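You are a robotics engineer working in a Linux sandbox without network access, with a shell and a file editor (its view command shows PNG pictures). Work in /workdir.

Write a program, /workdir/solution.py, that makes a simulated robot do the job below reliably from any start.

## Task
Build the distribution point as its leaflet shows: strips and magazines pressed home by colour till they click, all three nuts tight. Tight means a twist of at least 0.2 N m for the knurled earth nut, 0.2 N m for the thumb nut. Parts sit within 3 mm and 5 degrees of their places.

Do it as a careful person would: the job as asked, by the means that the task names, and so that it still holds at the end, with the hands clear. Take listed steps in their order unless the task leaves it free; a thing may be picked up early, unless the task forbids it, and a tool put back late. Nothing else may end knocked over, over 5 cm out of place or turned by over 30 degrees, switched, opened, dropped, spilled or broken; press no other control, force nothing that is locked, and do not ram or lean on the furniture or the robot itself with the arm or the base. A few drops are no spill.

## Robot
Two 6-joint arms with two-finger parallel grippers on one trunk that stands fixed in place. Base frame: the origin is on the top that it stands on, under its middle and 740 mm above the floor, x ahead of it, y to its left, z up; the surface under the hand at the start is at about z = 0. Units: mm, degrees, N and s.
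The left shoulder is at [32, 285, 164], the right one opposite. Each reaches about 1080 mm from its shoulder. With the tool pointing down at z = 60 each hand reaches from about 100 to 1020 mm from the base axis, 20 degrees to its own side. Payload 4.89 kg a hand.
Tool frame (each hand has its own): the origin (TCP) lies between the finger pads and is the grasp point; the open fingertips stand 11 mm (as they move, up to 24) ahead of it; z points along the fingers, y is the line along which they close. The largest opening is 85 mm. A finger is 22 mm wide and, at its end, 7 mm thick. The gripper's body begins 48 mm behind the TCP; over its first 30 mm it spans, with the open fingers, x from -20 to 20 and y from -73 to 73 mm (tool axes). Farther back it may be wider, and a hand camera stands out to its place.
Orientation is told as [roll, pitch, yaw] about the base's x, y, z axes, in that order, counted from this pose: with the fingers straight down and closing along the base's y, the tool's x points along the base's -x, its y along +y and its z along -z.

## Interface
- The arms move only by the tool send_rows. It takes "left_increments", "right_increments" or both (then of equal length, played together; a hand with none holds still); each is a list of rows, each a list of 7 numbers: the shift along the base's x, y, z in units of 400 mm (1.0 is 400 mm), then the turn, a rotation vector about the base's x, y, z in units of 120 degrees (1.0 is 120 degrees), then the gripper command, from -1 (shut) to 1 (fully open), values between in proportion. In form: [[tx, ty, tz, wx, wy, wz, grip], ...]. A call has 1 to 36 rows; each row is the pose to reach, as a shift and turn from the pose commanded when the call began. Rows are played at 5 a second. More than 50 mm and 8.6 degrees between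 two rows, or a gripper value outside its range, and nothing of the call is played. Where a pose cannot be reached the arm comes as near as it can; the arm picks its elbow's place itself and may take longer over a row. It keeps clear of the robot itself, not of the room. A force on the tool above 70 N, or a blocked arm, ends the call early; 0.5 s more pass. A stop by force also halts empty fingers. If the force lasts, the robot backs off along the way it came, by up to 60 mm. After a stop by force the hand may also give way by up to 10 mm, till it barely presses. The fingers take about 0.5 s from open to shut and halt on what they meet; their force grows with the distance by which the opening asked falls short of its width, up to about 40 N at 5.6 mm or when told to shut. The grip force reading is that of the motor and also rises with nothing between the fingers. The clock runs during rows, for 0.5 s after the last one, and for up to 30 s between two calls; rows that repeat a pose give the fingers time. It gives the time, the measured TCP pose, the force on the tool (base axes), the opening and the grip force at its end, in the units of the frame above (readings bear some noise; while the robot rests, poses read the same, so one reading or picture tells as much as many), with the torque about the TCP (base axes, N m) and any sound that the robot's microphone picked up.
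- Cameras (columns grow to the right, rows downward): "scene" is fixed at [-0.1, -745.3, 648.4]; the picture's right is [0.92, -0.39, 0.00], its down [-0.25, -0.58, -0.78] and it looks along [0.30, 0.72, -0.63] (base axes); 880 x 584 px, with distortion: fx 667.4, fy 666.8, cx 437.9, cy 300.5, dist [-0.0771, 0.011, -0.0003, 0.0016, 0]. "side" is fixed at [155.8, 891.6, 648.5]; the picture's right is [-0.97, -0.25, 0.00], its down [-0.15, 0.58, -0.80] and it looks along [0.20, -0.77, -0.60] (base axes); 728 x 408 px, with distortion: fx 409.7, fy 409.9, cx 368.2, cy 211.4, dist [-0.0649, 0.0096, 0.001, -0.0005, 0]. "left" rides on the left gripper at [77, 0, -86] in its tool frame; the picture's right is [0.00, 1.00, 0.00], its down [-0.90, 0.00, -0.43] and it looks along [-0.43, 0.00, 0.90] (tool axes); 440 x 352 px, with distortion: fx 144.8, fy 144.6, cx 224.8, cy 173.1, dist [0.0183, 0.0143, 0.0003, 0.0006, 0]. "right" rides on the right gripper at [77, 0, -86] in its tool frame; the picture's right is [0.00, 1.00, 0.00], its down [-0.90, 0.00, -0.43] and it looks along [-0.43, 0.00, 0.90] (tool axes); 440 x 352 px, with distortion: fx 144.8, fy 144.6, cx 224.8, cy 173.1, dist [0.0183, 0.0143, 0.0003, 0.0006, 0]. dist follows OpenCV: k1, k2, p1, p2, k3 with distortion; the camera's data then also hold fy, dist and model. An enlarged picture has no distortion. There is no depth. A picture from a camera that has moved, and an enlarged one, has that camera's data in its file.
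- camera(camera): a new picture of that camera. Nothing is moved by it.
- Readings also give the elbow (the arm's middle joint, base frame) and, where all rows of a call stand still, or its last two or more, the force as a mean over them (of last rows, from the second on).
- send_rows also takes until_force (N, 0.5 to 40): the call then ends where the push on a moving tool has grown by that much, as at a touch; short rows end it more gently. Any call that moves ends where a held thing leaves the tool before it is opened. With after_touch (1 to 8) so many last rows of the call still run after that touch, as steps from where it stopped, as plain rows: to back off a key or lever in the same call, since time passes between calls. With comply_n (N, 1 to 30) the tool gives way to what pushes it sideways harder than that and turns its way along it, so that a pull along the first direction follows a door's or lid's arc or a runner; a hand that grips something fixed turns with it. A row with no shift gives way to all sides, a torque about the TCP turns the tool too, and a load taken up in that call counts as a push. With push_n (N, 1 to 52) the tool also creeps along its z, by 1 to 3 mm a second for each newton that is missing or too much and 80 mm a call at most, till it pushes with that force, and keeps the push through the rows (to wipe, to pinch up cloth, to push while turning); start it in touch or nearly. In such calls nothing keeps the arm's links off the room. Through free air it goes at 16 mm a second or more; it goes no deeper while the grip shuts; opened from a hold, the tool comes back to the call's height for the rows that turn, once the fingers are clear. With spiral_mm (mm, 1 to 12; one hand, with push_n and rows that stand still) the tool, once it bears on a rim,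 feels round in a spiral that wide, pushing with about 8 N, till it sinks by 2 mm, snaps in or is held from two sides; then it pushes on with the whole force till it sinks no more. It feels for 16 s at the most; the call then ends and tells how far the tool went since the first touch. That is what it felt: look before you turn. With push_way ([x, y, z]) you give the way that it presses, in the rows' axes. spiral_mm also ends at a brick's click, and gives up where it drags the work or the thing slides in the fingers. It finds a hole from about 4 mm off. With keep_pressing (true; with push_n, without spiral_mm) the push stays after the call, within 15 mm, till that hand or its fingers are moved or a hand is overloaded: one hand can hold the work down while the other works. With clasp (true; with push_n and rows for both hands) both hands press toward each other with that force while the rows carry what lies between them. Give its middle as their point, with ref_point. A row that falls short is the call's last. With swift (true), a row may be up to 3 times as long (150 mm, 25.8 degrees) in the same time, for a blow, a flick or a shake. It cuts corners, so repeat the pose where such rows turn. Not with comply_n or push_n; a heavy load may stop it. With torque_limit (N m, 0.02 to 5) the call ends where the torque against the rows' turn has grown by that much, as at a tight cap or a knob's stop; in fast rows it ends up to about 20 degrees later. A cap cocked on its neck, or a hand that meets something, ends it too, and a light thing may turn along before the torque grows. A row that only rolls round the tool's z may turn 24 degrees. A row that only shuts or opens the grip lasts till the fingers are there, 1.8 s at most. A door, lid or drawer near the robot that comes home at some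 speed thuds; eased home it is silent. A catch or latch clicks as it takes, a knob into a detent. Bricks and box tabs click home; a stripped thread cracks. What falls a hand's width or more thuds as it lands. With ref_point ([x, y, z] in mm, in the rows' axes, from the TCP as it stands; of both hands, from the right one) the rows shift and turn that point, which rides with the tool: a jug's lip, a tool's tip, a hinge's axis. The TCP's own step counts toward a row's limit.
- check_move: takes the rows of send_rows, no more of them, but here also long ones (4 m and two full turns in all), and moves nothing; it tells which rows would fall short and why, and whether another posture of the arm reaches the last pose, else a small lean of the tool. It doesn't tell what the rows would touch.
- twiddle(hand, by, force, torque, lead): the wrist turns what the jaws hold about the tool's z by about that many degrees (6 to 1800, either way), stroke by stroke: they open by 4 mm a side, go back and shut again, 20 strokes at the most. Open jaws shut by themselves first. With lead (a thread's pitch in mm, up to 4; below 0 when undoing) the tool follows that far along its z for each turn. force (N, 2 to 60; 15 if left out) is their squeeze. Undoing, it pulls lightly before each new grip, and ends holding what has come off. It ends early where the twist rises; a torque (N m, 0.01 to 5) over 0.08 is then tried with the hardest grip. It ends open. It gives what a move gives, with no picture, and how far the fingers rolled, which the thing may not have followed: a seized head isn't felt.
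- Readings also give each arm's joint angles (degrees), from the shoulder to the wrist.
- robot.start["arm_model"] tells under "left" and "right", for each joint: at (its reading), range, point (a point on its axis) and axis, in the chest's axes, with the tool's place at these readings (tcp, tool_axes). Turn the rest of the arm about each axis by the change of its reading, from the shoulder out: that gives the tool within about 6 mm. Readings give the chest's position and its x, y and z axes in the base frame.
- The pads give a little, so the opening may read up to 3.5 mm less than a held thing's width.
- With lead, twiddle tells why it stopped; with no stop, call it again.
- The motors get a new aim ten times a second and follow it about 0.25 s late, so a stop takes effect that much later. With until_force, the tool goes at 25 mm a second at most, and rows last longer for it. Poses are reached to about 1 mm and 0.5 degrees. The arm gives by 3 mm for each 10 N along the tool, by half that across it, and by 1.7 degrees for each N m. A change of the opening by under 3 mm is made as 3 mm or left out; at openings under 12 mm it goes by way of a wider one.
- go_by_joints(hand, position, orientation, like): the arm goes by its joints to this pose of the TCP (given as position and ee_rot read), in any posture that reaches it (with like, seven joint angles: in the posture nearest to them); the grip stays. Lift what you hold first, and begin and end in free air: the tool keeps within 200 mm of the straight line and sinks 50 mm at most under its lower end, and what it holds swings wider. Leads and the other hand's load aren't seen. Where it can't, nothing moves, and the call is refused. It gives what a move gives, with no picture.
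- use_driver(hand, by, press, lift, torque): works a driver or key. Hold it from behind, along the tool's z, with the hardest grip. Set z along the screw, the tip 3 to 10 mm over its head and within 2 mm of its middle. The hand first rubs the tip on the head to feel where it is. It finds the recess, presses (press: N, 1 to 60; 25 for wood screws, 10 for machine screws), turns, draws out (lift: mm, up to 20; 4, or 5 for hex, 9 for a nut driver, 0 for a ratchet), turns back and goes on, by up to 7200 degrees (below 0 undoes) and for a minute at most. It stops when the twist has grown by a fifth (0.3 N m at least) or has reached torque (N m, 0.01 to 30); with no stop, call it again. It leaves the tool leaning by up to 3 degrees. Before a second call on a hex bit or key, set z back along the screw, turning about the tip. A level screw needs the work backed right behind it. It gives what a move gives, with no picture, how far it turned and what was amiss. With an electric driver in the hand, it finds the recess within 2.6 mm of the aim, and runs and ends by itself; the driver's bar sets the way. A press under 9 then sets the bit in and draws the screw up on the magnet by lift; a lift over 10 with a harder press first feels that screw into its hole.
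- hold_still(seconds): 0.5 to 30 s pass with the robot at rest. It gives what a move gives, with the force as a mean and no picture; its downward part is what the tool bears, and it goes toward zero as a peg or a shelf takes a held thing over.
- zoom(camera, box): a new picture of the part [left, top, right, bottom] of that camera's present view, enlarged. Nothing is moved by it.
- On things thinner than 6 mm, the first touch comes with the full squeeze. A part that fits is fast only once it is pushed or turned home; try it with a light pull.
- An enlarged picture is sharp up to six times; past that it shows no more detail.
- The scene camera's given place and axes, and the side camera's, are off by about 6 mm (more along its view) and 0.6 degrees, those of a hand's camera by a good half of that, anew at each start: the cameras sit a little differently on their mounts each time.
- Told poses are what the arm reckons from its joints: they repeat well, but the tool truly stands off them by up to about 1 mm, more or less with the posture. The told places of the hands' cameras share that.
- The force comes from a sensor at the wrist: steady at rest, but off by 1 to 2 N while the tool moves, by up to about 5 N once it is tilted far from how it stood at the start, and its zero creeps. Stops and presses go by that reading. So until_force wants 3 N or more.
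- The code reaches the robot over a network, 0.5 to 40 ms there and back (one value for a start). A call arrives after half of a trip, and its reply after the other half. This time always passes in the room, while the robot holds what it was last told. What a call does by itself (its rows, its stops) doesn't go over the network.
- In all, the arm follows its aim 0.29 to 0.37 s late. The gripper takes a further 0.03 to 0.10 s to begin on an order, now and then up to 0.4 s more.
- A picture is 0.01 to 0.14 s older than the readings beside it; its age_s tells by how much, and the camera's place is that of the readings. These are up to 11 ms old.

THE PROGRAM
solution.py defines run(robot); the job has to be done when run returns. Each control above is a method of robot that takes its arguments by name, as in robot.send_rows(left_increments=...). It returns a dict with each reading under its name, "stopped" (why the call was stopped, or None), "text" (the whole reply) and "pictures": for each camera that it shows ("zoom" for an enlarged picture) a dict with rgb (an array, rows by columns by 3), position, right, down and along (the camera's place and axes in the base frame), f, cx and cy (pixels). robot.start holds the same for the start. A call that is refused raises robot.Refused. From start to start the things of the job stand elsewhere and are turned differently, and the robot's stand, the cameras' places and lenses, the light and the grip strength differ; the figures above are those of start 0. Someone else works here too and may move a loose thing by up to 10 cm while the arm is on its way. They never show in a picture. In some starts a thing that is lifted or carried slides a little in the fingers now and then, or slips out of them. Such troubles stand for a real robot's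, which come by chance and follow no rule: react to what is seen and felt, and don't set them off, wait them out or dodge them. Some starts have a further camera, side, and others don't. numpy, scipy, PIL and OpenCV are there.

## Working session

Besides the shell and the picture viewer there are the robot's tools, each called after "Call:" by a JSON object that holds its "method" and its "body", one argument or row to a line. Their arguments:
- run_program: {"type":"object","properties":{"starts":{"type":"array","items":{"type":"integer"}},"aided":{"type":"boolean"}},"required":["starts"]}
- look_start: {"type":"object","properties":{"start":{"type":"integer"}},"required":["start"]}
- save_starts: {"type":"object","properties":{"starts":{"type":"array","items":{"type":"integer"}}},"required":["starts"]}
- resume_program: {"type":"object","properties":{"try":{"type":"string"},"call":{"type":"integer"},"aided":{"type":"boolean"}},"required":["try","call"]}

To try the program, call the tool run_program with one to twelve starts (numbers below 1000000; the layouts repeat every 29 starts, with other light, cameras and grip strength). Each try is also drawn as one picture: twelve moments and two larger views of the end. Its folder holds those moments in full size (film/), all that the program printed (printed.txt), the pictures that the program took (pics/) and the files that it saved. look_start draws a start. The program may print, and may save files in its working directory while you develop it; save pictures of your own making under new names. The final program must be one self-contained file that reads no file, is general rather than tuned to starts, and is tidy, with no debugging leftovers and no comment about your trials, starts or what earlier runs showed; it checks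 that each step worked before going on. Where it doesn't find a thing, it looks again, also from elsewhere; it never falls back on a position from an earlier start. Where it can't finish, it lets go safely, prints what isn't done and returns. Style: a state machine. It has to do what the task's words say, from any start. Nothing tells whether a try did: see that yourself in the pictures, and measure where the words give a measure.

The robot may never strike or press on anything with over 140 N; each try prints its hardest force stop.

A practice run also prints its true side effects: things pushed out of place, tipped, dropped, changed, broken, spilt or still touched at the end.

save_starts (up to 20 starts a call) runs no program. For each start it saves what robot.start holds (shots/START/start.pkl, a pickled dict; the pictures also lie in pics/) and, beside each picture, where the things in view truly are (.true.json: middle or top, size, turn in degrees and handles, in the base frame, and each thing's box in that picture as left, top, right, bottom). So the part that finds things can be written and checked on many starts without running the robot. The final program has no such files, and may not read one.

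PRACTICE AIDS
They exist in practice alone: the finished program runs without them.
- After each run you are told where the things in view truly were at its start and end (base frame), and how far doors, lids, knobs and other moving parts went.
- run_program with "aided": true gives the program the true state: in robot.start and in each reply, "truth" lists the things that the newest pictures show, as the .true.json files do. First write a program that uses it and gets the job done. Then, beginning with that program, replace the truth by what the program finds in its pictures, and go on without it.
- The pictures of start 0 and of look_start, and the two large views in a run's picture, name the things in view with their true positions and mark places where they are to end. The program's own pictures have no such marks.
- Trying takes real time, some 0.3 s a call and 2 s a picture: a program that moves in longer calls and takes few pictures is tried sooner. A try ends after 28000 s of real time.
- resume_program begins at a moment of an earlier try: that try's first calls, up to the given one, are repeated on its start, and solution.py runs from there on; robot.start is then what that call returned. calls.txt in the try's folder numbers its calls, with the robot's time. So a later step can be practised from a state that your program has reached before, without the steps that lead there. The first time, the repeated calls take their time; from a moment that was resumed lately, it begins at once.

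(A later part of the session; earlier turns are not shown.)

```bash
cd /workdir/dev; cat sl.py; grep -E "^## (STATE|TROUBLE|  sink|  height|  see)" ../runs/019_start0/log.txt | grep -v "identify\|~" | cut -c1-200 | sed -n 1,140p
```

```text
import sys,re,glob
# sl.py run [from to] [all]   : notes only, or everything with 'all'
f=glob.glob(f'/workdir/runs/{sys.argv[1]}/log.txt')[0]
a=int(sys.argv[2]) if len(sys.argv)>2 else 0; b=int(sys.argv[3]) if len(sys.argv)>3 else 10**9; full=len(sys.argv)>4; n=0
for e in open(f).read().split('\n'):
    m=re.match(r'#(\d+)',e) or re.search(r'see (\d+)_',e) or re.search(r'call=(\d+)',e)
    if m: n=int(m.group(1))
    if not a<=n<=b or not e or (not full and not e.startswith('##')) or 'STATE choose' in e: continue
    for x,y in [("_increments",""),("the force on the tool changed by as much as was asked","FORCE"),("the commanded pose now lies on the row's line, as far along as the tool got",""),("the commanded pose is now the measured one","=meas"),("send_rows ",""),("position: ","p"),("ee_rot: ","r"),("mean force: ","mF"),("finger_force: ","ff"),("force: ","F"),("moment: ","M"),("width: ","w"),("time_s: ","t"),("'",""),(", ",","),(".0,",","),(".0]","]"),("stopped in row","STOP"),("## ",""),("-0.0","0"),("0.0 ","0 "),("measure_","")]: e=e.replace(x,y)
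    if full and sys.argv[4]!='j': e=re.sub(r'joint angles: \[[^\]]*\];?','',e); e=re.sub(r'; F\[[^\]]*\]; mF','; mF',e)
    print(e.strip())
## STATE begin earth bar right t=0 call=0 way=None
## STATE choose earth bar right t=4 call=2 way=None
## STATE find earth bar right t=4 call=2 way=None
##   see 7_1 visit pads q=0.99 like=0.00 d=[-0.3 -3.0 2.9 0.0 -0.2 -0.1] at=[320.6 -101.5 476.7] yaw=-180.0 up=[0.0 -0.0 -1.0] px=3.1 cpu=0.1
##   see 49_35 visit pads q=1.00 like=0.00 d=[2.8 2.3 5.6 -0.0 -0.1 -0.1] at=[326.0 152.0 475.1] yaw=180.0 up=[-0.0 -0.0 -1.0] px=3.1 cpu=0.1
## STATE choose earth bar right t=69 call=81 way=None
## STATE approach earth bar right t=69 call=81 way=None
##   see 84_44 measure_lying earth bar q=0.86 like=0.83 d=[0.8 1.1 0.0 -0.1 0.1 0.0] at=[350.9 -310.6 0.2] yaw=120.4 up=[-0.0 -0.0 1.0] px=3.1 cpu=0.3
## STATE grip earth bar right t=74 call=84 way=(0, 0, 0, 0, 16)
##   see 87_45 measure_lying earth bar q=0.86 like=0.86 d=[-0.1 0.1 0.5 -0.0 0.1 0.2] at=[350.8 -310.7 0.6] yaw=120.6 up=[-0.0 -0.0 1.0] px=4.0 cpu=0.1
##   see 91_46 measure_hold earth bar q=0.82 like=0.84 d=[0.1 0.1 -0.5 0.3 -0.2 0.4] at=[350.8 -311.5 70.9] yaw=120.4 up=[-0.0 -0.0 1.0] px=3.3 cpu=0.4
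##   see 91_47 grip earth bar q=0.80 like=0.00 d=[-0.1 0.0 -0.2 0.0 -0.3 0.4] at=[350.6 -311.4 70.6] yaw=120.4 up=[0.0 0.0 1.0] px=3.3 cpu=0.0
## STATE choose earth bar right t=84 call=91 way=(0, 0, 0, 0, 16) hold=[-0.1 0.0 -0.2 0.0 -0.3 0.4]
## STATE carry earth bar right t=84 call=91 way=(0, 0, 0, 0, 16) hold=[-0.1 0.0 -0.2 0.0 -0.3 0.4]
##   see 94_48 measure_lying case q=0.85 like=0.78 d=[0.1 -0.5 0.3 0.1 0.0 -0.1] at=[280.4 115.5 0.7] yaw=-90.0 up=[-0.0 0.0 1.0] px=0.8 cpu=0.6
##   see 95_49 measure_hold earth bar q=0.79 like=0.85 d=[-0.0 -0.0 0.5 -0.3 -0.4 -0.0] at=[220.4 116.1 120.3] yaw=89.9 up=[0.0 0.0 1.0] px=3.3 cpu=0.7
##   see 95_50 carry earth bar q=0.71 like=0.00 d=[0.1 0.0 0.1 -0.1 -0.1 0.0] at=[220.5 115.8 120.7] yaw=89.9 up=[-0.0 0.0 1.0] px=3.3 cpu=0.0
## STATE line_up earth bar right t=88 call=95 way=(0, 0, 0, 0, 16) hold=[0.1 0.0 -0.1 -0.1 -0.4 0.4]
##   see 98_51 measure_hold earth bar q=0.80 like=0.84 d=[0.4 -0.1 -1.2 0.1 0.6 -0.2] at=[220.3 114.5 60.7] yaw=90.1 up=[-0.0 -0.0 1.0] px=3.4 cpu=0.6
##   see 98_52 line_up earth bar q=0.72 like=0.00 d=[0.1 -0.1 -0.2 -0.0 0.2 -0.2] at=[220.3 115.0 59.7] yaw=90.2 up=[0.0 -0.0 1.0] px=3.3 cpu=0.0
##   see 99_53 measure_both earth bar q=0.78 like=0.00 d=[-0.1 -0.0 -0.1 0.0 0.0 -0.0] at=[220.3 115.2 59.9] yaw=90.2 up=[0.0 -0.0 1.0] px=3.3 cpu=0.0
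##   see 99_54 measure_both case q=0.88 like=0.00 d=[-0.1 -0.4 0.6 -0.0 0.0 0.1] at=[279.9 115.7 1.2] yaw=-90.0 up=[-0.0 0.0 1.0] px=2.4 cpu=0.1
## STATE press earth bar right t=95 call=100 way=(0, 0, 0, 0, 16) hold=[0.1 -0.0 -0.4 -0.1 -0.2 0.1]
##   sink 6.0 -> height -0.64 side [0.5 0.7] 
##   sink 10.0 -> height -0.64 side [0.5 0.7] 
##   height -0.64
## STATE release earth bar right t=100 call=102 way=(0, 0, 0, 0, 16) hold=[0.1 -0.0 -0.4 -0.1 -0.2 0.1]
## STATE check earth bar right t=106 call=105 way=(0, 0, 0, 0, 16)
##   see 106_55 measure_lying case q=0.83 like=0.77 d=[0.4 0.4 -0.4 -0.1 0.1 -0.0] at=[280.2 115.3 0.8] yaw=-90.0 up=[-0.0 0.0 1.0] px=0.8 cpu=0.6
##   see 107_56 measure_seated earth bar q=0.82 like=0.81 d=[-0.5 0.0 0.8 -0.4 -0.5 0.2] at=[220.2 115.6 23.6] yaw=-89.8 up=[0.0 -0.0 1.0] px=3.1 cpu=0.2
## STATE choose earth bar right t=106 call=107 way=(0, 0, 0, 0, 16)
## STATE approach earth nut right t=106 call=107 way=None
##   see 110_57 measure_lying earth nut q=0.78 like=0.93 d=[-1.3 -0.3 0.0 0.0 -0.0 -0.1] at=[444.7 24.3 0.0] yaw=-0.4 up=[-0.0 0.0 1.0] px=3.9 cpu=0.1
## STATE grip earth nut right t=110 call=110 way=(60, 0, 0, 0, 16)
##   see 113_58 measure_lying earth nut q=0.79 like=0.94 d=[-0.3 -1.1 1.7 0.0 0.0 -1.0] at=[444.5 23.3 1.7] yaw=-1.4 up=[-0.0 0.0 1.0] px=5.7 cpu=0.1
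##   see 117_59 measure_hold earth nut q=0.80 like=0.94 d=[-1.2 0.2 -0.7 0.5 6.6 -0.1] at=[444.2 21.2 73.0] yaw=-1.7 up=[-0.1 -0.1 1.0] px=4.3 cpu=0.3
## STATE choose earth nut right t=120 call=117 way=(60, 0, 0, 0, 16) hold=[-1.2 0.2 -0.7 0.5 6.6 -0.1]
## STATE carry earth nut right t=120 call=117 way=(60, 0, 0, 0, 16) hold=[-1.2 0.2 -0.7 0.5 6.6 -0.1]
##   see 120_60 measure_lying case q=0.84 like=0.78 d=[0.4 -0.8 0.2 -0.1 -0.0 -0.1] at=[279.3 114.9 1.0] yaw=-90.0 up=[-0.0 -0.0 1.0] px=0.7 cpu=0.5
##   see 121_61 measure_hold earth nut q=0.83 like=0.93 d=[1.0 0.2 0.9 0.4 -5.2 -0.0] at=[218.2 114.6 120.0] yaw=119.8 up=[0.1 0.1 1.0] px=4.3 cpu=0.4
## STATE carry earth nut right t=125 call=121 way=(60, 0, 0, 0, 16) hold=[-0.1 0.4 0.1 1.0 1.4 -0.0]
##   see 124_62 measure_lying case q=0.83 like=0.77 d=[-0.4 -0.0 -0.4 0.0 -0.1 0.0] at=[279.3 115.2 0.6] yaw=-90.0 up=[-0.0 -0.0 1.0] px=0.7 cpu=0.7
##   see 125_63 measure_hold earth nut q=0.82 like=0.93 d=[0.3 0.0 -0.4 0.2 -0.0 -0.0] at=[219.5 115.6 121.1] yaw=119.9 up=[0.0 0.0 1.0] px=4.3 cpu=0.4
##   see 125_64 carry earth nut q=0.73 like=0.00 d=[0.0 0.0 -0.1 0.1 0.0 -0.0] at=[219.3 115.6 120.8] yaw=119.9 up=[0.0 0.0 1.0] px=4.3 cpu=0.0
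## STATE line_up earth nut right t=128 call=125 way=(60, 0, 0, 0, 16) hold=[-0.1 0.4 0.0 1.0 1.4 -0.0]
##   see 128_65 measure_hold earth nut q=0.80 like=0.84 d=[-0.4 -0.0 0.8 -0.1 -0.6 0.0] at=[218.9 115.6 58.8] yaw=119.9 up=[0.0 0.0 1.0] px=4.3 cpu=0.4
##   see 128_66 line_up earth nut q=0.73 like=0.00 d=[-0.1 -0.0 0.1 0.0 0.0 -0.0] at=[219.5 115.7 59.5] yaw=119.9 up=[0.0 0.0 1.0] px=4.3 cpu=0.0
##   see 129_67 measure_both earth nut q=0.77 like=0.00 d=[-0.1 0.1 0.0 0.1 0.2 -0.0] at=[219.5 115.6 59.5] yaw=119.9 up=[0.0 -0.0 1.0] px=4.8 cpu=0.0
##   see 129_68 measure_both case q=0.84 like=0.00 d=[0.4 -0.4 0.5 0.2 -0.0 -0.1] at=[279.0 114.8 1.2] yaw=-90.1 up=[-0.0 0.0 1.0] px=4.0 cpu=0.1
##   see 131_69 measure_hold earth nut q=0.80 like=0.84 d=[-0.2 0.0 0.2 0.3 0.4 -0.0] at=[219.1 114.7 60.1] yaw=119.9 up=[-0.0 -0.0 1.0] px=4.3 cpu=0.4
##   see 131_70 line_up earth nut q=0.76 like=0.00 d=[-0.1 -0.0 0.1 0.0 0.2 -0.0] at=[219.1 114.6 60.2] yaw=119.9 up=[-0.0 -0.0 1.0] px=4.3 cpu=0.0
##   see 132_71 measure_both earth nut q=0.76 like=0.00 d=[0.1 0.1 -0.0 -0.0 -0.0 0.0] at=[219.2 114.6 60.2] yaw=119.9 up=[-0.0 -0.0 1.0] px=4.8 cpu=0.0
##   see 132_72 measure_both case q=0.90 like=0.00 d=[0.0 -0.2 -0.0 0.2 -0.0 0.1] at=[279.0 114.8 1.5] yaw=-90.0 up=[-0.0 0.0 1.0] px=4.0 cpu=0.1
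## STATE press earth nut right t=136 call=133 way=(60, 0, 0, 0, 16) hold=[-0.3 0.4 0.2 1.1 1.7 -0.0]
##   sink 6.0 -> height 12.05 side [-0.4 0.4] 
##   sink 12.0 -> height 11.85 side [-0.4 0.5] 
##   height 5.95
## STATE tighten earth nut right t=143 call=136 way=(60, 0, 0, 0, 16) hold=[-0.3 0.4 0.2 1.1 1.7 -0.0]
##   height 69.30
## STATE check earth nut right t=313 call=148 way=(60, 0, 0, 0, 16)
##   see 149_73 measure_lying case q=0.83 like=0.77 d=[0.8 0.4 -0.5 -0.3 0.0 0.6] at=[279.1 114.0 1.0] yaw=-89.4 up=[-0.0 0.0 1.0] px=0.8 cpu=0.6
##   see 150_74 measure_seated earth nut q=0.73 like=0.79 d=[0.8 0.1 1.8 -2.1 0.4 0.1] at=[218.9 112.6 36.7] yaw=-89.3 up=[-0.0 -0.0 1.0] px=3.9 cpu=0.1
## STATE choose earth nut right t=313 call=150 way=(60, 0, 0, 0, 16)
## STATE approach first grommet right t=313 call=150 way=None
##   see 153_75 measure_lying first grommet q=0.91 like=0.90 d=[0.9 1.2 0.9 0.1 -0.1 -0.3] at=[428.0 -138.3 0.7] yaw=110.8 up=[0.0 -0.0 1.0] px=4.3 cpu=0.3
## STATE grip first grommet right t=317 call=153 way=(0, 0, 0, 0, 16)
##   see 156_76 measure_lying first grommet q=0.89 like=0.91 d=[-1.0 -0.2 0.5 -0.0 -0.0 0.0] at=[428.6 -139.1 1.2] yaw=110.8 up=[0.0 -0.0 1.0] px=6.0 cpu=0.1
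##   see 160_77 measure_hold first grommet q=0.89 like=0.94 d=[-0.3 -0.1 0.2 -0.5 0.1 -0.0] at=[427.4 -138.8 70.6] yaw=110.8 up=[0.0 0.0 1.0] px=4.6 cpu=0.5
##   see 160_78 grip first grommet q=0.84 like=0.00 d=[-0.2 -0.0 0.1 -0.1 0.1 0.1] at=[427.5 -138.9 70.8] yaw=110.7 up=[0.0 -0.0 1.0] px=4.6 cpu=0.0
## STATE choose first grommet right t=327 call=160 way=(0, 0, 0, 0, 16) hold=[-0.2 -0.0 0.1 -0.1 0.1 0.1]
## STATE carry first grommet right t=327 call=160 way=(0, 0, 0, 0, 16) hold=[-0.2 -0.0 0.1 -0.1 0.1 0.1]
##   see 163_79 measure_lying case q=0.88 like=0.87 d=[-0.4 0.8 -0.0 -0.1 0.1 0.1] at=[279.9 114.5 1.0] yaw=-89.3 up=[-0.0 0.0 1.0] px=1.0 cpu=0.6
##   see 164_80 measure_hold first grommet q=0.92 like=0.93 d=[-0.0 -0.2 0.1 -0.7 -0.1 -0.2] at=[188.5 47.7 121.3] yaw=91.0 up=[0.0 0.0 1.0] px=4.6 cpu=0.6
##   see 164_81 carry first grommet q=0.87 like=0.00 d=[0.0 -0.1 0.0 -0.2 -0.0 -0.1] at=[188.6 47.7 121.4] yaw=90.9 up=[0.0 0.0 1.0] px=4.6 cpu=0.0
## STATE line_up first grommet right t=330 call=164 way=(0, 0, 0, 0, 16) hold=[-0.2 -0.1 0.1 -0.4 0.1 0.0]
##   see 167_82 measure_hold first grommet q=0.89 like=0.91 d=[0.0 -0.2 -0.0 -0.6 -0.0 -0.2] at=[188.6 48.9 46.4] yaw=90.6 up=[0.0 0.0 1.0] px=4.6 cpu=0.6
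##   see 167_83 line_up first grommet q=0.86 like=0.00 d=[-0.0 -0.1 0.0 -0.2 -0.0 -0.0] at=[188.7 49.0 46.4] yaw=90.4 up=[0.0 0.0 1.0] px=4.6 cpu=0.0
##   see 168_84 measure_both first grommet q=0.87 like=0.00 d=[-0.0 -0.0 0.0 -0.1 0.0 -0.0] at=[188.6 49.0 46.5] yaw=90.4 up=[0.0 0.0 1.0] px=4.4 cpu=0.0
##   see 168_85 measure_both case q=0.90 like=0.00 d=[0.1 -0.5 0.3 -0.3 -0.0 -0.1] at=[279.4 114.3 0.8] yaw=-89.4 up=[-0.0 -0.0 1.0] px=2.9 cpu=0.1
## STATE press first grommet right t=337 call=169 way=(0, 0, 0, 0, 16) hold=[-0.2 -0.2 0.2 -0.6 0.1 -0.0]
##   sink 6.0 -> height 1.77 side [-0.1 0.4] 
##   sink 18 -> height 1.77 side [0.0 0.5] 
##   height 1.77
## STATE release first grommet right t=341 call=171 way=(0, 0, 0, 0, 16) hold=[-0.2 -0.2 0.2 -0.6 0.1 -0.0]
## STATE check first grommet right t=347 call=174 way=(0, 0, 0, 0, 16)
##   see 175_86 measure_lying case q=0.90 like=0.88 d=[0.1 -0.1 0.7 0.1 -0.0 0.1] at=[279.4 114.2 1.5] yaw=-89.4 up=[-0.0 -0.0 1.0] px=1.0 cpu=0.6
##   see 176_87 measure_seated first grommet q=0.90 like=0.86 d=[-0.5 0.1 -0.6 0.1 0.7 -0.2] at=[188.2 48.7 13.0] yaw=-89.6 up=[-0.0 -0.0 1.0] px=4.2 cpu=0.2
## STATE choose first grommet right t=347 call=176 way=(0, 0, 0, 0, 16)
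## STATE approach second grommet right t=347 call=176 way=None
##   see 179_88 measure_lying second grommet q=0.90 like=0.90 d=[0.1 0.6 0.6 0.1 -0.1 0.7] at=[413.7 -26.9 0.5] yaw=68.6 up=[0.0 0.0 1.0] px=4.3 cpu=0.3
## STATE grip second grommet right t=351 call=179 way=(0, 0, 0, 0, 16)
##   see 182_89 measure_lying second grommet q=0.88 like=0.87 d=[-0.5 -0.0 0.6 0.0 0.0 -0.1] at=[413.6 -27.3 1.1] yaw=68.6 up=[0.0 0.0 1.0] px=6.0 cpu=0.1
##   see 186_90 measure_hold second grommet q=0.91 like=0.97 d=[-0.1 0.1 -0.7 0.3 -0.1 -0.0] at=[412.8 -27.8 71.5] yaw=68.6 up=[0.0 -0.0 1.0] px=4.6 cpu=0.5
##   see 186_91 grip second grommet q=0.84 like=0.00 d=[-0.4 0.1 -0.2 0.0 -0.1 -0.1] at=[412.9 -27.5 71.0] yaw=68.7 up=[0.0 0.0 1.0] px=4.6 cpu=0.0
## STATE choose second grommet right t=361 call=186 way=(0, 0, 0, 0, 16) hold=[-0.4 0.1 -0.2 0.0 -0.1 -0.1]
## STATE carry second grommet right t=361 call=186 way=(0, 0, 0, 0, 16) hold=[-0.4 0.1 -0.2 0.0 -0.1 -0.1]
##   see 191_92 measure_lying case q=0.81 like=0.74 d=[-0.1 0.5 -0.8 -0.0 0.0 -0.0] at=[279.8 114.3 0.7] yaw=-89.4 up=[-0.0 -0.0 1.0] px=1.1 cpu=0.6
##   see 192_93 measure_hold second grommet q=0.87 like=0.90 d=[2.7 -0.1 -0.5 -0.4 -6.6 -0.3] at=[187.3 178.6 122.5] yaw=90.9 up=[0.1 0.0 1.0] px=4.6 cpu=0.6
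## STATE carry second grommet right t=367 call=192 way=(0, 0, 0, 0, 16) hold=[2.3 -0.1 -0.8 -0.4 -6.7 -0.4]
## TROUBLE in carry: no free way was found for the left arm
## STATE recover second grommet right t=367 call=198 way=(0, 0, 0, 0, 16) hold=[2.3 -0.1 -0.8 -0.4 -6.7 -0.4]
## STATE choose second grommet right t=370 call=199 way=(0, 0, 0, 0, 16) hold=[2.3 -0.1 -0.8 -0.4 -6.7 -0.4]
## STATE carry second grommet right t=370 call=199 way=(0, 0, 0, 0, 16) hold=[2.3 -0.1 -0.8 -0.4 -6.7 -0.4]
##   see 203_94 measure_lying case q=0.86 like=0.83 d=[1.1 -0.3 0.1 0.1 -0.1 0.0] at=[279.6 113.1 0.8] yaw=-89.3 up=[-0.0 -0.0 1.0] px=1.0 cpu=0.6
##   see 204_95 measure_hold second grommet q=0.83 like=0.84 d=[0.3 0.0 0.2 0.2 -1.7 0.2] at=[187.3 177.3 121.4] yaw=-89.3 up=[0.0 -0.0 1.0] px=4.6 cpu=0.6
##   see 204_96 carry second grommet q=0.80 like=0.00 d=[-0.1 0.0 0.0 0.0 0.1 0.1] at=[187.3 177.7 121.6] yaw=-89.3 up=[-0.0 -0.0 1.0] px=4.6 cpu=0.0
## STATE line_up second grommet right t=377 call=204 way=(0, 0, 0, 0, 16) hold=[2.3 -0.1 -0.8 -0.4 -6.6 -0.3]
##   see 207_97 measure_hold second grommet q=0.90 like=0.92 d=[-2.1 0.1 0.1 0.3 6.7 0.2] at=[185.9 178.3 47.4] yaw=-89.5 up=[-0.1 -0.0 1.0] px=4.6 cpu=0.6
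##   see 208_98 measure_both second grommet q=0.81 like=0.00 d=[-0.0 0.0 0.0 0.1 0.0 0.0] at=[185.9 178.3 47.5] yaw=-89.6 up=[-0.1 -0.0 1.0] px=4.7 cpu=0.0
##   see 208_99 measure_both case q=0.92 like=0.00 d=[0.0 0.0 0.7 -0.0 -0.0 -0.1] at=[279.5 112.9 1.5] yaw=-89.4 up=[-0.0 -0.0 1.0] px=3.2 cpu=0.1
##   see 210_100 measure_hold second grommet q=0.86 like=0.92 d=[1.6 0.0 0.2 0.2 -4.9 0.1] at=[187.6 175.7 47.3] yaw=-89.6 up=[0.1 -0.0 1.0] px=4.6 cpu=0.6
##   see 211_101 measure_both second grommet q=0.81 like=0.00 d=[-0.1 -0.0 -0.0 -0.0 0.2 0.0] at=[187.5 175.7 47.3] yaw=-89.6 up=[0.1 0.0 1.0] px=4.4 cpu=0.0
##   see 211_102 measure_both case q=0.90 like=0.00 d=[0.4 0.1 -0.8 -0.1 -0.0 0.1] at=[279.6 112.6 0.5] yaw=-89.3 up=[-0.0 -0.0 1.0] px=2.9 cpu=0.1
##   see 213_103 measure_hold second grommet q=0.87 like=0.93 d=[0.5 -0.0 0.3 -0.1 -2.3 -0.1] at=[187.1 176.1 46.8] yaw=-89.6 up=[0.0 -0.0 1.0] px=4.6 cpu=0.6
##   see 213_104 line_up second grommet q=0.82 like=0.00 d=[0.1 -0.0 -0.0 -0.0 -0.1 -0.0] at=[187.1 176.6 47.1] yaw=-89.6 up=[0.0 -0.0 1.0] px=4.6 cpu=0.0
##   see 214_105 measure_both second grommet q=0.80 like=0.00 d=[-0.2 0.0 0.0 -0.0 0.3 0.1] at=[187.0 176.7 47.1] yaw=-89.7 up=[-0.0 -0.0 1.0] px=4.6 cpu=0.0
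##   see 214_106 measure_both case q=0.87 like=0.00 d=[-0.4 -0.0 0.5 -0.1 -0.0 -0.0] at=[279.6 112.9 1.0] yaw=-89.4 up=[0.0 -0.0 1.0] px=3.1 cpu=0.1
## STATE press second grommet right t=388 call=215 way=(0, 0, 0, 0, 16) hold=[1.4 0.0 -0.7 0.1 -4.4 0.1]
##   sink 6.0 -> height 15.46 side [0.1 0.6] 
##   sink 12.0 -> height 14.76 side [0.0 0.5] 
##   sink 18 -> height -0.44 side [0.1 1.2] 
##   height -0.44
## STATE release second grommet right t=397 call=219 way=(0, 0, 0, 0, 16) hold=[1.4 0.0 -0.7 0.1 -4.4 0.1]
## STATE check second grommet right t=403 call=222 way=(0, 0, 0, 0, 16)
##   see 223_107 measure_lying case q=0.84 like=0.80 d=[-0.1 -0.2 0.2 0.1 0.0 0.0] at=[279.4 113.1 1.2] yaw=-89.4 up=[-0.0 -0.0 1.0] px=1.0 cpu=0.6
##   see 224_108 measure_seated second grommet q=0.84 like=0.78 d=[-0.6 0.4 -0.1 0.0 -0.5 0.2] at=[187.2 177.5 13.3] yaw=-89.2 up=[0.0 -0.0 1.0] px=4.3 cpu=0.2
## STATE choose second grommet right t=403 call=224 way=(0, 0, 0, 0, 16)
## STATE approach green strip right t=403 call=224 way=None
##   see 227_109 measure_lying green strip q=0.84 like=0.84 d=[-1.3 1.0 -0.1 -0.0 0.0 -0.0] at=[253.4 -92.9 0.0] yaw=90.1 up=[-0.0 0.0 1.0] px=2.0 cpu=0.4
## STATE grip green strip right t=407 call=227 way=(180, 0, 0, 0, 16)
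##   see 230_110 measure_lying green strip q=0.76 like=0.79 d=[0.5 -0.4 0.7 -0.1 -0.0 0.0] at=[253.8 -92.5 0.8] yaw=90.1 up=[-0.0 -0.0 1.0] px=2.3 cpu=0.2
##   see 234_111 measure_hold green strip q=0.70 like=0.67 d=[0.1 0.2 0.1 0.3 -0.5 -0.1] at=[253.1 -92.4 70.4] yaw=89.8 up=[-0.0 0.0 1.0] px=2.0 cpu=0.5
##   see 234_112 grip green strip q=0.73 like=0.00 d=[0.0 0.1 0.0 0.1 -0.1 -0.1] at=[253.2 -92.3 70.5] yaw=89.8 up=[-0.0 0.0 1.0] px=2.0 cpu=0.0
## STATE choose green strip right t=417 call=234 way=(180, 0, 0, 0, 16) hold=[0.0 0.1 0.0 0.1 -0.1 -0.1]
## STATE carry green strip right t=417 call=234 way=(180, 0, 0, 0, 16) hold=[0.0 0.1 0.0 0.1 -0.1 -0.1]
##   see 237_113 measure_lying case q=0.82 like=0.72 d=[0.1 -0.0 -0.4 0.0 0.1 -0.0] at=[279.4 113.1 0.7] yaw=-89.4 up=[-0.0 -0.0 1.0] px=0.8 cpu=0.6
##   see 238_114 measure_hold green strip q=0.61 like=0.58 d=[-0.3 -0.0 3.2 0.2 2.6 0.0] at=[267.9 113.7 118.4] yaw=90.8 up=[0.0 0.0 1.0] px=2.0 cpu=0.8
## STATE line_up green strip right t=421 call=238 way=(180, 0, 0, 0, 16) hold=[-0.3 0.1 3.2 0.2 2.5 -0.1]
##   see 241_115 measure_hold green strip q=0.61 like=0.55 d=[-0.3 0.1 2.5 0.1 2.6 0.1] at=[267.5 114.0 42.7] yaw=90.7 up=[0.0 0.0 1.0] px=2.0 cpu=0.8
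##   see 242_116 measure_both green strip q=0.61 like=0.00 d=[0.0 -0.0 -0.0 0.0 0.1 -0.0] at=[267.4 114.1 42.9] yaw=90.7 up=[0.1 0.0 1.0] px=2.2 cpu=0.0
```

```bash
cd /workdir/dev; python3 sl.py 019_start0 238 480 | grep -v "identify\|~" | sed -e 's/ cpu=.*//' -e 's/ way=([^)]*)//' | grep -v "like=0.00" | cut -c1-170
```

```text
see 238_114 hold green strip q=0.61 like=0.58 d=[-0.3 0 3.2 0.2 2.6 0] at=[267.9 113.7 118.4] yaw=90.8 up=[0 0 1] px=2.0
STATE line_up green strip right t=421 call=238 hold=[-0.3 0.1 3.2 0.2 2.5 -0.1]
see 241_115 hold green strip q=0.61 like=0.55 d=[-0.3 0.1 2.5 0.1 2.6 0.1] at=[267.5 114.0 42.7] yaw=90.7 up=[0 0 1] px=2.0
see 244_118 hold green strip q=0.60 like=0.56 d=[0.7 0.2 -4.9 0.1 -4.7 -0.2] at=[267.0 110.5 52] yaw=90.9 up=[-0.1 0 1] px=2.1
see 247_121 hold green strip q=0.62 like=0.55 d=[-1.8 -0.2 9.2 0.3 9.9 0.3] at=[267.3 116.2 37.2] yaw=90.1 up=[0.2 0 1] px=1.9
see 250_124 hold green strip q=0.57 like=0.52 d=[3.4 0.1 -8.4 -0.4 -10 -0.1] at=[267.9 111.0 55.2] yaw=90.6 up=[-0.2 0 1] px=2.2
TROUBLE in line_up: it could not be lined up
STATE recover green strip right t=435 call=252 hold=[-0.1 0.2 1.2 0.5 0.6 0.1]
STATE carry green strip right t=440 call=254 hold=[-0.1 0.2 1.2 0.5 0.6 0.1]
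see 258_127 lying case q=0.77 like=0.61 d=[-1.5 0.2 -0.6 -0.1 0 -0.1] at=[279.6 114.4 0.9] yaw=-89.5 up=[0 0 1] px=0.8
see 259_128 hold green strip q=0.62 like=0.53 d=[-0.7 -0.3 5.0 -0.1 2.6 0.1] at=[268.0 112.5 116.4] yaw=-89.3 up=[0 0 1] px=2.0
STATE line_up green strip right t=447 call=259 hold=[-0.8 -0.1 6.2 0.5 3.1 0.2]
see 262_129 hold green strip q=0.59 like=0.55 d=[0.9 0.3 -5.0 0.3 -2.5 -0.3] at=[267.7 114.1 51.2] yaw=-89.0 up=[0 0 1] px=2.1
see 265_132 hold green strip q=0.60 like=0.51 d=[-0.5 -0.1 7.6 0.1 6.6 0.1] at=[267.4 111.8 38.9] yaw=-89.7 up=[0.1 0 1] px=1.9
see 268_135 hold green strip q=0.59 like=0.53 d=[1.4 0.1 -7.8 0.1 -6.7 -0.1] at=[268.0 116.5 54.6] yaw=-89.3 up=[-0.1 0 1] px=2.2
see 271_138 hold green strip q=0.59 like=0.54 d=[0 0.2 0.6 0.2 0.3 -0.2] at=[267.9 114.3 46.1] yaw=-89.2 up=[0 0 1] px=2.0
STATE press green strip right t=460 call=273 hold=[-0.1 0.2 0.8 1.2 0.7 -0.1]
sink 6.0 -> height 07 side [-0.6 0.2]
sink 32 -> height -2.37 side [-0.5 -0.1] SNAP
height -2.37
STATE release green strip right t=465 call=275 hold=[-0.1 0.2 0.8 1.2 0.7 -0.1]
STATE check green strip right t=471 call=278
see 279_142 lying case q=0.74 like=0.59 d=[0.3 -0.1 -0.5 0.1 0 -0.1] at=[279.8 114.4 0.8] yaw=-89.5 up=[0 0 1] px=0.7
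see 280_143 seated green strip q=0.77 like=0.72 d=[-0.5 -0.6 -2.4 -0.3 1.8 -0.1] at=[267.2 115.2 20.5] yaw=-89.7 up=[0 0 1] px=1.9
STATE approach orange strip right t=471 call=280 way=None
see 283_144 lying orange strip q=0.84 like=0.90 d=[0.5 0.8 1.7 -0.1 0.2 0] at=[115.9 -81.0 11.6] yaw=31.3 up=[0 1.0 -0] px=1.9
STATE grip orange strip right t=476 call=283
see 286_145 lying orange strip q=0.82 like=0.85 d=[-2.0 0 0.5 0 -0.3 0] at=[114.2 -82.0 12.1] yaw=31.3 up=[0 1.0 0] px=2.3
see 290_146 hold orange strip q=0.86 like=0.86 d=[-2.2 -0.2 1.9 0.4 1.1 0.1] at=[116.3 -81.7 80.5] yaw=31.0 up=[0 1.0 0] px=1.9
STATE hand_over orange strip right t=486 call=290 hold=[-2.2 -0.2 1.9 0.4 1.1 0.1]
see 293_147 hold orange strip q=0.82 like=0.90 d=[-0.2 0 0 0.1 0.1 -0.1] at=[329.9 0.3 250.6] yaw=179.9 up=[0 0.7 0.7] px=1.9
see 296_149 offered orange strip q=0.80 like=0.74 d=[-0.9 -1.8 -2.8 0.7 -0.4 0.8] at=[330.6 -0.5 247.4] yaw=-179.9 up=[0 0.7 0.7] px=2.1
see 298_150 offered orange strip q=0.78 like=0.73 d=[-1.2 -2.3 -5.3 -0.8 -0.4 0.9] at=[331.0 -1.7 245] yaw=-179.7 up=[0 0.7 0.7] px=2.0
see 300_151 offered orange strip q=0.74 like=0.69 d=[-1.1 -1.9 -3.0 0.6 -0.5 1] at=[330.8 -0.6 247.3] yaw=-179.8 up=[0 0.7 0.7] px=2.0
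see 305_152 hold orange strip q=0.82 like=0.78 d=[0 0 0.7 0 0.2 0] at=[330.6 -1.2 246.7] yaw=180 up=[0 0.7 0.7] px=2.0
STATE carry orange strip left t=512 call=305 hold=[48.7 0 -2.0 -0.2 -0.1 -180]
see 311_154 lying case q=0.79 like=0.63 d=[1.4 -0.9 -1.4 -0.1 -0.1 0.1] at=[278.9 112.9 -0.6] yaw=-89.4 up=[0 0 1] px=0.8
see 312_155 hold orange strip q=0.64 like=0.49 d=[0.1 0.1 -1.7 -0.2 -0.5 0] at=[305.2 114.3 122.3] yaw=90.3 up=[0 0 1] px=2.0
STATE line_up orange strip left t=525 call=312 hold=[48.7 0.2 -2.2 -0.3 0.1 -179.9]
see 315_157 hold orange strip q=0.64 like=0.47 d=[0.1 -0.1 -0.9 0.4 -0.3 0.1] at=[305.2 113.3 45.6] yaw=90.6 up=[0 0 1] px=2.0
STATE press orange strip left t=532 call=317 hold=[48.7 0.3 -2.2 -0.2 0.4 -179.8]
sink 6.0 -> height 1.13 side [0.8 0]
sink 32 -> height -0.37 side [0.4 0.5] SNAP
height -0.37
STATE release orange strip left t=537 call=319 hold=[48.7 0.3 -2.2 -0.2 0.4 -179.8]
STATE check orange strip left t=543 call=322
see 323_161 lying case q=0.75 like=0.56 d=[0.2 0 -0.3 0 -0.1 0] at=[279.2 112.8 -0.4] yaw=-89.4 up=[0 0 1] px=0.7
see 324_162 seated orange strip q=0.77 like=0.74 d=[0.1 0 -0.7 0 0 0] at=[305.4 113.0 20.8] yaw=-89.4 up=[0 0 1] px=1.9
STATE approach blue strip left t=543 call=324 way=None
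see 327_163 lying blue strip q=0.81 like=0.76 d=[-3.6 0.3 -0.3 0.1 0 -0] at=[328.4 -96.6 -0.4] yaw=81.9 up=[0 0 1] px=2.0
STATE grip blue strip left t=546 call=327
see 330_164 lying blue strip q=0.78 like=0.72 d=[-0.2 0 -0.6 0 -0.1 -0.1] at=[328.5 -96.7 -1] yaw=81.8 up=[0 0 1] px=2.3
see 334_165 hold blue strip q=0.65 like=0.48 d=[-0.1 -0.1 -0.3 0 -0.3 0.2] at=[328.9 -96.8 69.5] yaw=81.8 up=[0 0 1] px=2.0
STATE carry blue strip left t=556 call=334 hold=[-0.1 -0.1 0 0 -0.2 0.2]
see 337_167 lying case q=0.79 like=0.66 d=[0.3 -0.3 0 0.2 0 0] at=[279.1 112.5 -0.4] yaw=-89.4 up=[0 0 1] px=0.9
see 338_168 hold blue strip q=0.68 like=0.53 d=[-0.1 0.1 0.1 -0.1 0.3 -0.1] at=[343.2 113.1 119.7] yaw=90.3 up=[0 0 1] px=2.0
STATE line_up blue strip left t=560 call=338 hold=[-0.2 0 0 0 0 0]
see 341_170 hold blue strip q=0.68 like=0.57 d=[0.1 0 -0.2 0 -0.2 0.1] at=[343.1 113.3 44.5] yaw=90.7 up=[0 0 1] px=2.0
STATE press blue strip left t=567 call=343 hold=[-0.2 0 0 0.1 -0.1 0.1]
sink 6.0 -> height 1.76 side [0.6 0.6]
sink 32 -> height 0.46 side [0.5 0.6] SNAP
height 0.46
STATE release blue strip left t=571 call=345 hold=[-0.2 0 0 0.1 -0.1 0.1]
STATE check blue strip left t=577 call=348
see 349_174 lying case q=0.77 like=0.59 d=[-0.1 -0.4 -0.4 0 0 0] at=[278.8 112.8 -0.5] yaw=-89.5 up=[0 0 1] px=0.8
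see 350_175 seated blue strip q=0.85 like=0.81 d=[-0.2 0.3 1.0 -0.4 -0.2 0] at=[343.0 113.5 22.3] yaw=-89.4 up=[0 0 1] px=2.0
STATE approach green magazine left t=577 call=350 way=None
see 355_176 lying green magazine q=0.87 like=0.88 d=[1.9 1.3 -0.3 0.1 0.3 -0.1] at=[244.4 -391.8 11.1] yaw=159.6 up=[0 1.0 -0] px=2.1
STATE grip green magazine left t=586 call=355
see 358_177 lying green magazine q=0.88 like=0.93 d=[0.3 0.1 -0.3 0 0.3 -0] at=[244.1 -391.8 10.8] yaw=159.6 up=[0 1.0 -0] px=2.4
see 362_178 hold green magazine q=0.89 like=0.93 d=[0.7 -0.4 1.0 -1.4 -2.6 -0.2] at=[243.7 -392.3 77.9] yaw=159.6 up=[0 1.0 -0] px=2.1
STATE hand_over green magazine left t=596 call=362 hold=[0.7 -0.4 1.0 -1.4 -2.6 -0.2]
see 366_179 hold green magazine q=0.86 like=0.93 d=[1.3 -0.2 -0.1 -1.6 -2.7 -0.4] at=[330.1 -0.5 249.5] yaw=2.2 up=[0 0.7 0.7] px=2.1
see 369_180 offered green magazine q=0.82 like=0.83 d=[1.4 3.0 -0.6 -1.5 -1.4 -2.3] at=[331.7 1.8 251.1] yaw=-0.4 up=[0 0.7 0.7] px=2.2
see 371_181 offered green magazine q=0.85 like=0.84 d=[0.7 3.0 0.5 -2.3 0.1 -2.1] at=[330.7 0.8 251.6] yaw=0.8 up=[0 0.7 0.7] px=2.3
see 373_182 offered green magazine q=0.80 like=0.85 d=[1.1 2.9 0.2 -1.4 -0.6 -2] at=[331.2 1.1 251.5] yaw=0.4 up=[0 0.7 0.7] px=2.3
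see 378_183 hold green magazine q=0.82 like=0.79 d=[0.1 0.1 -0.2 0.1 -0.2 -0.1] at=[331.3 1.3 251.9] yaw=0 up=[0 0.7 0.7] px=2.2
STATE carry green magazine right t=623 call=378 hold=[-45.1 0.1 0.6 0 0.6 -0.1]
see 383_185 lying case q=0.76 like=0.59 d=[-1.4 1.1 1.0 0 -0.1 -0] at=[279.8 114.1 0.5] yaw=-89.5 up=[0 0 1] px=0.8
see 384_186 hold green magazine q=0.73 like=0.66 d=[0.5 -0.2 1.5 0.1 0.9 0] at=[267.1 111.4 117.6] yaw=90.7 up=[0 0 1] px=2.2
STATE line_up green magazine right t=632 call=384 hold=[-44.5 0 0.5 -0.1 0.4 -0]
see 387_188 hold green magazine q=0.70 like=0.62 d=[0 0 1.2 0 1.2 -0] at=[267.6 113.3 67.9] yaw=90.7 up=[0 0 1] px=2.2
see 390_192 hold green magazine q=0.70 like=0.65 d=[-0.2 0 0.4 0.1 -0.2 0] at=[268.1 114.7 68.5] yaw=90.2 up=[0 0 1] px=2.2
STATE press green magazine right t=642 call=392 hold=[-44.5 0 2.7 0.1 1.6 -0.1]
sink 6.0 -> height 6.94 side [-0.1 -0]
sink 12.0 -> height 0.94 side [-0.3 -0.1]
sink 32 -> height -0.26 side [-0.6 -0.6] SNAP
height -0.26
STATE release green magazine right t=649 call=395 hold=[-44.5 0 2.7 0.1 1.6 -0.1]
STATE check green magazine right t=655 call=398
see 399_196 lying case q=0.78 like=0.62 d=[0.2 -0.3 -0.3 0.2 0.3 0.1] at=[279.5 114.4 1] yaw=-89.4 up=[0 0 1] px=0.8
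see 400_197 seated green magazine q=0.88 like=0.82 d=[0.1 -0.1 0.6 0.3 -0.1 -0.2] at=[267.5 114.0 44.6] yaw=-89.7 up=[0 0 1] px=2.1
STATE approach orange magazine right t=655 call=400 way=None
see 403_198 lying orange magazine q=0.86 like=0.82 d=[0.8 0.3 0.5 0.1 0.1 -0.1] at=[296.2 -198.3 0.3] yaw=12.0 up=[0 0 1] px=2.1
STATE grip orange magazine right t=660 call=403
see 406_199 lying orange magazine q=0.82 like=0.83 d=[-0.2 -0.1 0.4 0.1 -0.1 0] at=[296.0 -198.4 0.8] yaw=12.0 up=[0 0 1] px=2.4
see 410_200 hold orange magazine q=0.82 like=0.76 d=[-0.6 -0.1 -0.2 0.2 -0.5 0.2] at=[296.6 -198.6 70.6] yaw=12.2 up=[0 0 1] px=2.2
STATE carry orange magazine right t=670 call=410 hold=[-0.7 -0.1 -0.1 0 -0.4 0.2]
TROUBLE in carry: the right arm did not get through: STOP 8 (right hand): the held thing left the tool; =meas
STATE recover orange magazine right t=674 call=412 hold=[-0.7 -0.1 -0.1 0 -0.4 0.2]
STATE find orange magazine right t=675 call=413
FOUND case [279.6 114.2 49.1] 1.00; orange magazine [324.3 -136.4 14.3] 0.73; blue magazine [201.4 -259.4 14.1] 0.76; cover [279.6 389.4 36.8] 0.86; first thumb nut [446.
STATE approach orange magazine right t=677 call=418
see 423_204 lying orange magazine q=0.88 like=0.81 d=[-0.9 0.7 -0.7 0 0.2 -0.1] at=[323.1 -136.3 -0.6] yaw=31.2 up=[0 0 1] px=2.1
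STATE grip orange magazine left t=687 call=423
see 426_205 lying orange magazine q=0.84 like=0.81 d=[0.4 0.1 -0.4 0 -0.2 0] at=[323.4 -136.1 -1] yaw=31.2 up=[0 0 1] px=2.4
see 430_206 hold orange magazine q=0.84 like=0.76 d=[-0.3 0 0.4 0.1 -0.6 0.3] at=[324.2 -135.7 68.6] yaw=31.0 up=[0 0 1] px=2.2
STATE carry orange magazine left t=698 call=430 hold=[-0.1 0 0.1 0 -0.4 0.3]
see 433_208 lying case q=0.85 like=0.76 d=[0.3 0 -1.2 -0.1 -0.1 -0] at=[279.5 114.0 -0.3] yaw=-89.4 up=[0 0 1] px=0.8
see 434_209 hold orange magazine q=0.85 like=0.74 d=[0.6 0 0.5 -0.1 0.5 -0.1] at=[305.1 113.6 120.6] yaw=90.7 up=[0 0 1] px=2.2
STATE line_up orange magazine left t=702 call=434 hold=[0.7 0 0.4 0 0.2 0.2]
see 437_211 hold orange magazine q=0.83 like=0.72 d=[-0.2 0 0.3 0 0 -0] at=[305.9 113.8 67.5] yaw=90.7 up=[0 0 1] px=2.2
STATE press orange magazine left t=710 call=439 hold=[0.5 0 0.6 0 0.2 0.2]
sink 6.0 -> height 2.40 side [0.8 0]
sink 32 -> height 0.80 side [0.3 0] SNAP
height 0.80
STATE release orange magazine left t=715 call=441 hold=[0.5 0 0.6 0 0.2 0.2]
STATE check orange magazine left t=720 call=444
see 445_215 lying case q=0.81 like=0.71 d=[0 -0.4 -0.1 -0.1 -0.1 0] at=[278.7 113.8 -0.3] yaw=-89.4 up=[0 0 1] px=0.8
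see 446_216 seated orange magazine q=0.87 like=0.79 d=[-0.2 -0.4 0.1 0 0 -0.1] at=[304.4 114.2 42.7] yaw=-89.5 up=[0 0 1] px=2.1
STATE approach blue magazine left t=720 call=446 way=None
see 451_217 lying blue magazine q=0.90 like=0.84 d=[-0.1 -0.8 -0.4 -0.1 0.2 0] at=[201.4 -260.2 -0.5] yaw=8.7 up=[0 0 1] px=2.1
STATE grip blue magazine left t=730 call=451
see 454_218 lying blue magazine q=0.86 like=0.85 d=[-0.2 0.3 0.2 0 -0.1 -0] at=[201.1 -259.9 -0.3] yaw=8.6 up=[0 0 1] px=2.5
see 458_219 hold blue magazine q=0.84 like=0.77 d=[-1.2 0.2 1.4 0.2 -0.6 -0] at=[202.1 -259.6 68.5] yaw=8.6 up=[0 0 1] px=2.2
STATE carry blue magazine left t=740 call=458 hold=[-1.2 0.2 1.4 0.2 -0.6 -0]
see 461_220 lying case q=0.86 like=0.79 d=[0.1 0.2 0.1 -0.2 0 -0.1] at=[278.7 113.6 -0.3] yaw=-89.4 up=[0 0 1] px=0.9
see 462_221 hold blue magazine q=0.86 like=0.79 d=[0.8 -0.2 2.1 0 0.8 0.2] at=[342.9 113.7 117.7] yaw=90.5 up=[0 0 1] px=2.2
STATE line_up blue magazine left t=745 call=462 hold=[-0.4 0 3.5 0.2 0.2 0.2]
see 465_222 hold blue magazine q=0.85 like=0.77 d=[0.1 0 -0.1 -0.1 0.1 -0] at=[342.9 113.9 67.1] yaw=90.5 up=[0 0 1] px=2.2
see 468_226 hold blue magazine q=0.85 like=0.77 d=[0 0 0 0 0 -0] at=[342.8 113.9 68] yaw=90.6 up=[0 0 1] px=2.2
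STATE press blue magazine left t=755 call=470 hold=[-0.3 0 3.4 0.1 0.3 0.1]
sink 6.0 -> height 1.17 side [0.8 0.2]
sink 32 -> height -0.23 side [0.3 0.3] SNAP
height -0.23
STATE release blue magazine left t=760 call=472 hold=[-0.3 0 3.4 0.1 0.3 0.1]
STATE check blue magazine left t=765 call=475
see 476_230 lying case q=0.84 like=0.74 d=[0 -0.6 -1.3 0.3 0.1 0.1] at=[277.9 113.9 -0.1] yaw=-89.4 up=[0 0 1] px=0.9
see 477_231 seated blue magazine q=0.89 like=0.83 d=[0.1 -0.1 0.2 0.2 -0.2 0] at=[341.9 114.4 43] yaw=-89.3 up=[0 0 1] px=2.1
STATE approach cover left t=765 call=477 way=None
```

```bash
cd /workdir/dev; cat ovm.py; python3 ovm.py 019_start0 3 111 114 118 121 155 165
```

```text
# ovm.py run cols k1 k2 ...  (overlay numbers k) -> pics/m.png
import sys,glob,cv2,numpy as np
fs=[glob.glob(f'/workdir/runs/{sys.argv[1]}/ov/*_{k}.jpg')[0] for k in sys.argv[3:]]; c=int(sys.argv[2])
M=np.zeros(((len(fs)+c-1)//c*352,c*440,3),np.uint8)
for i,f in enumerate(fs):
    im=cv2.imread(f)[:352,:440]; M[i//c*352:i//c*352+im.shape[0],i%c*440:i%c*440+im.shape[1]]=im
cv2.imwrite('/workdir/pics/m.png',M)
```

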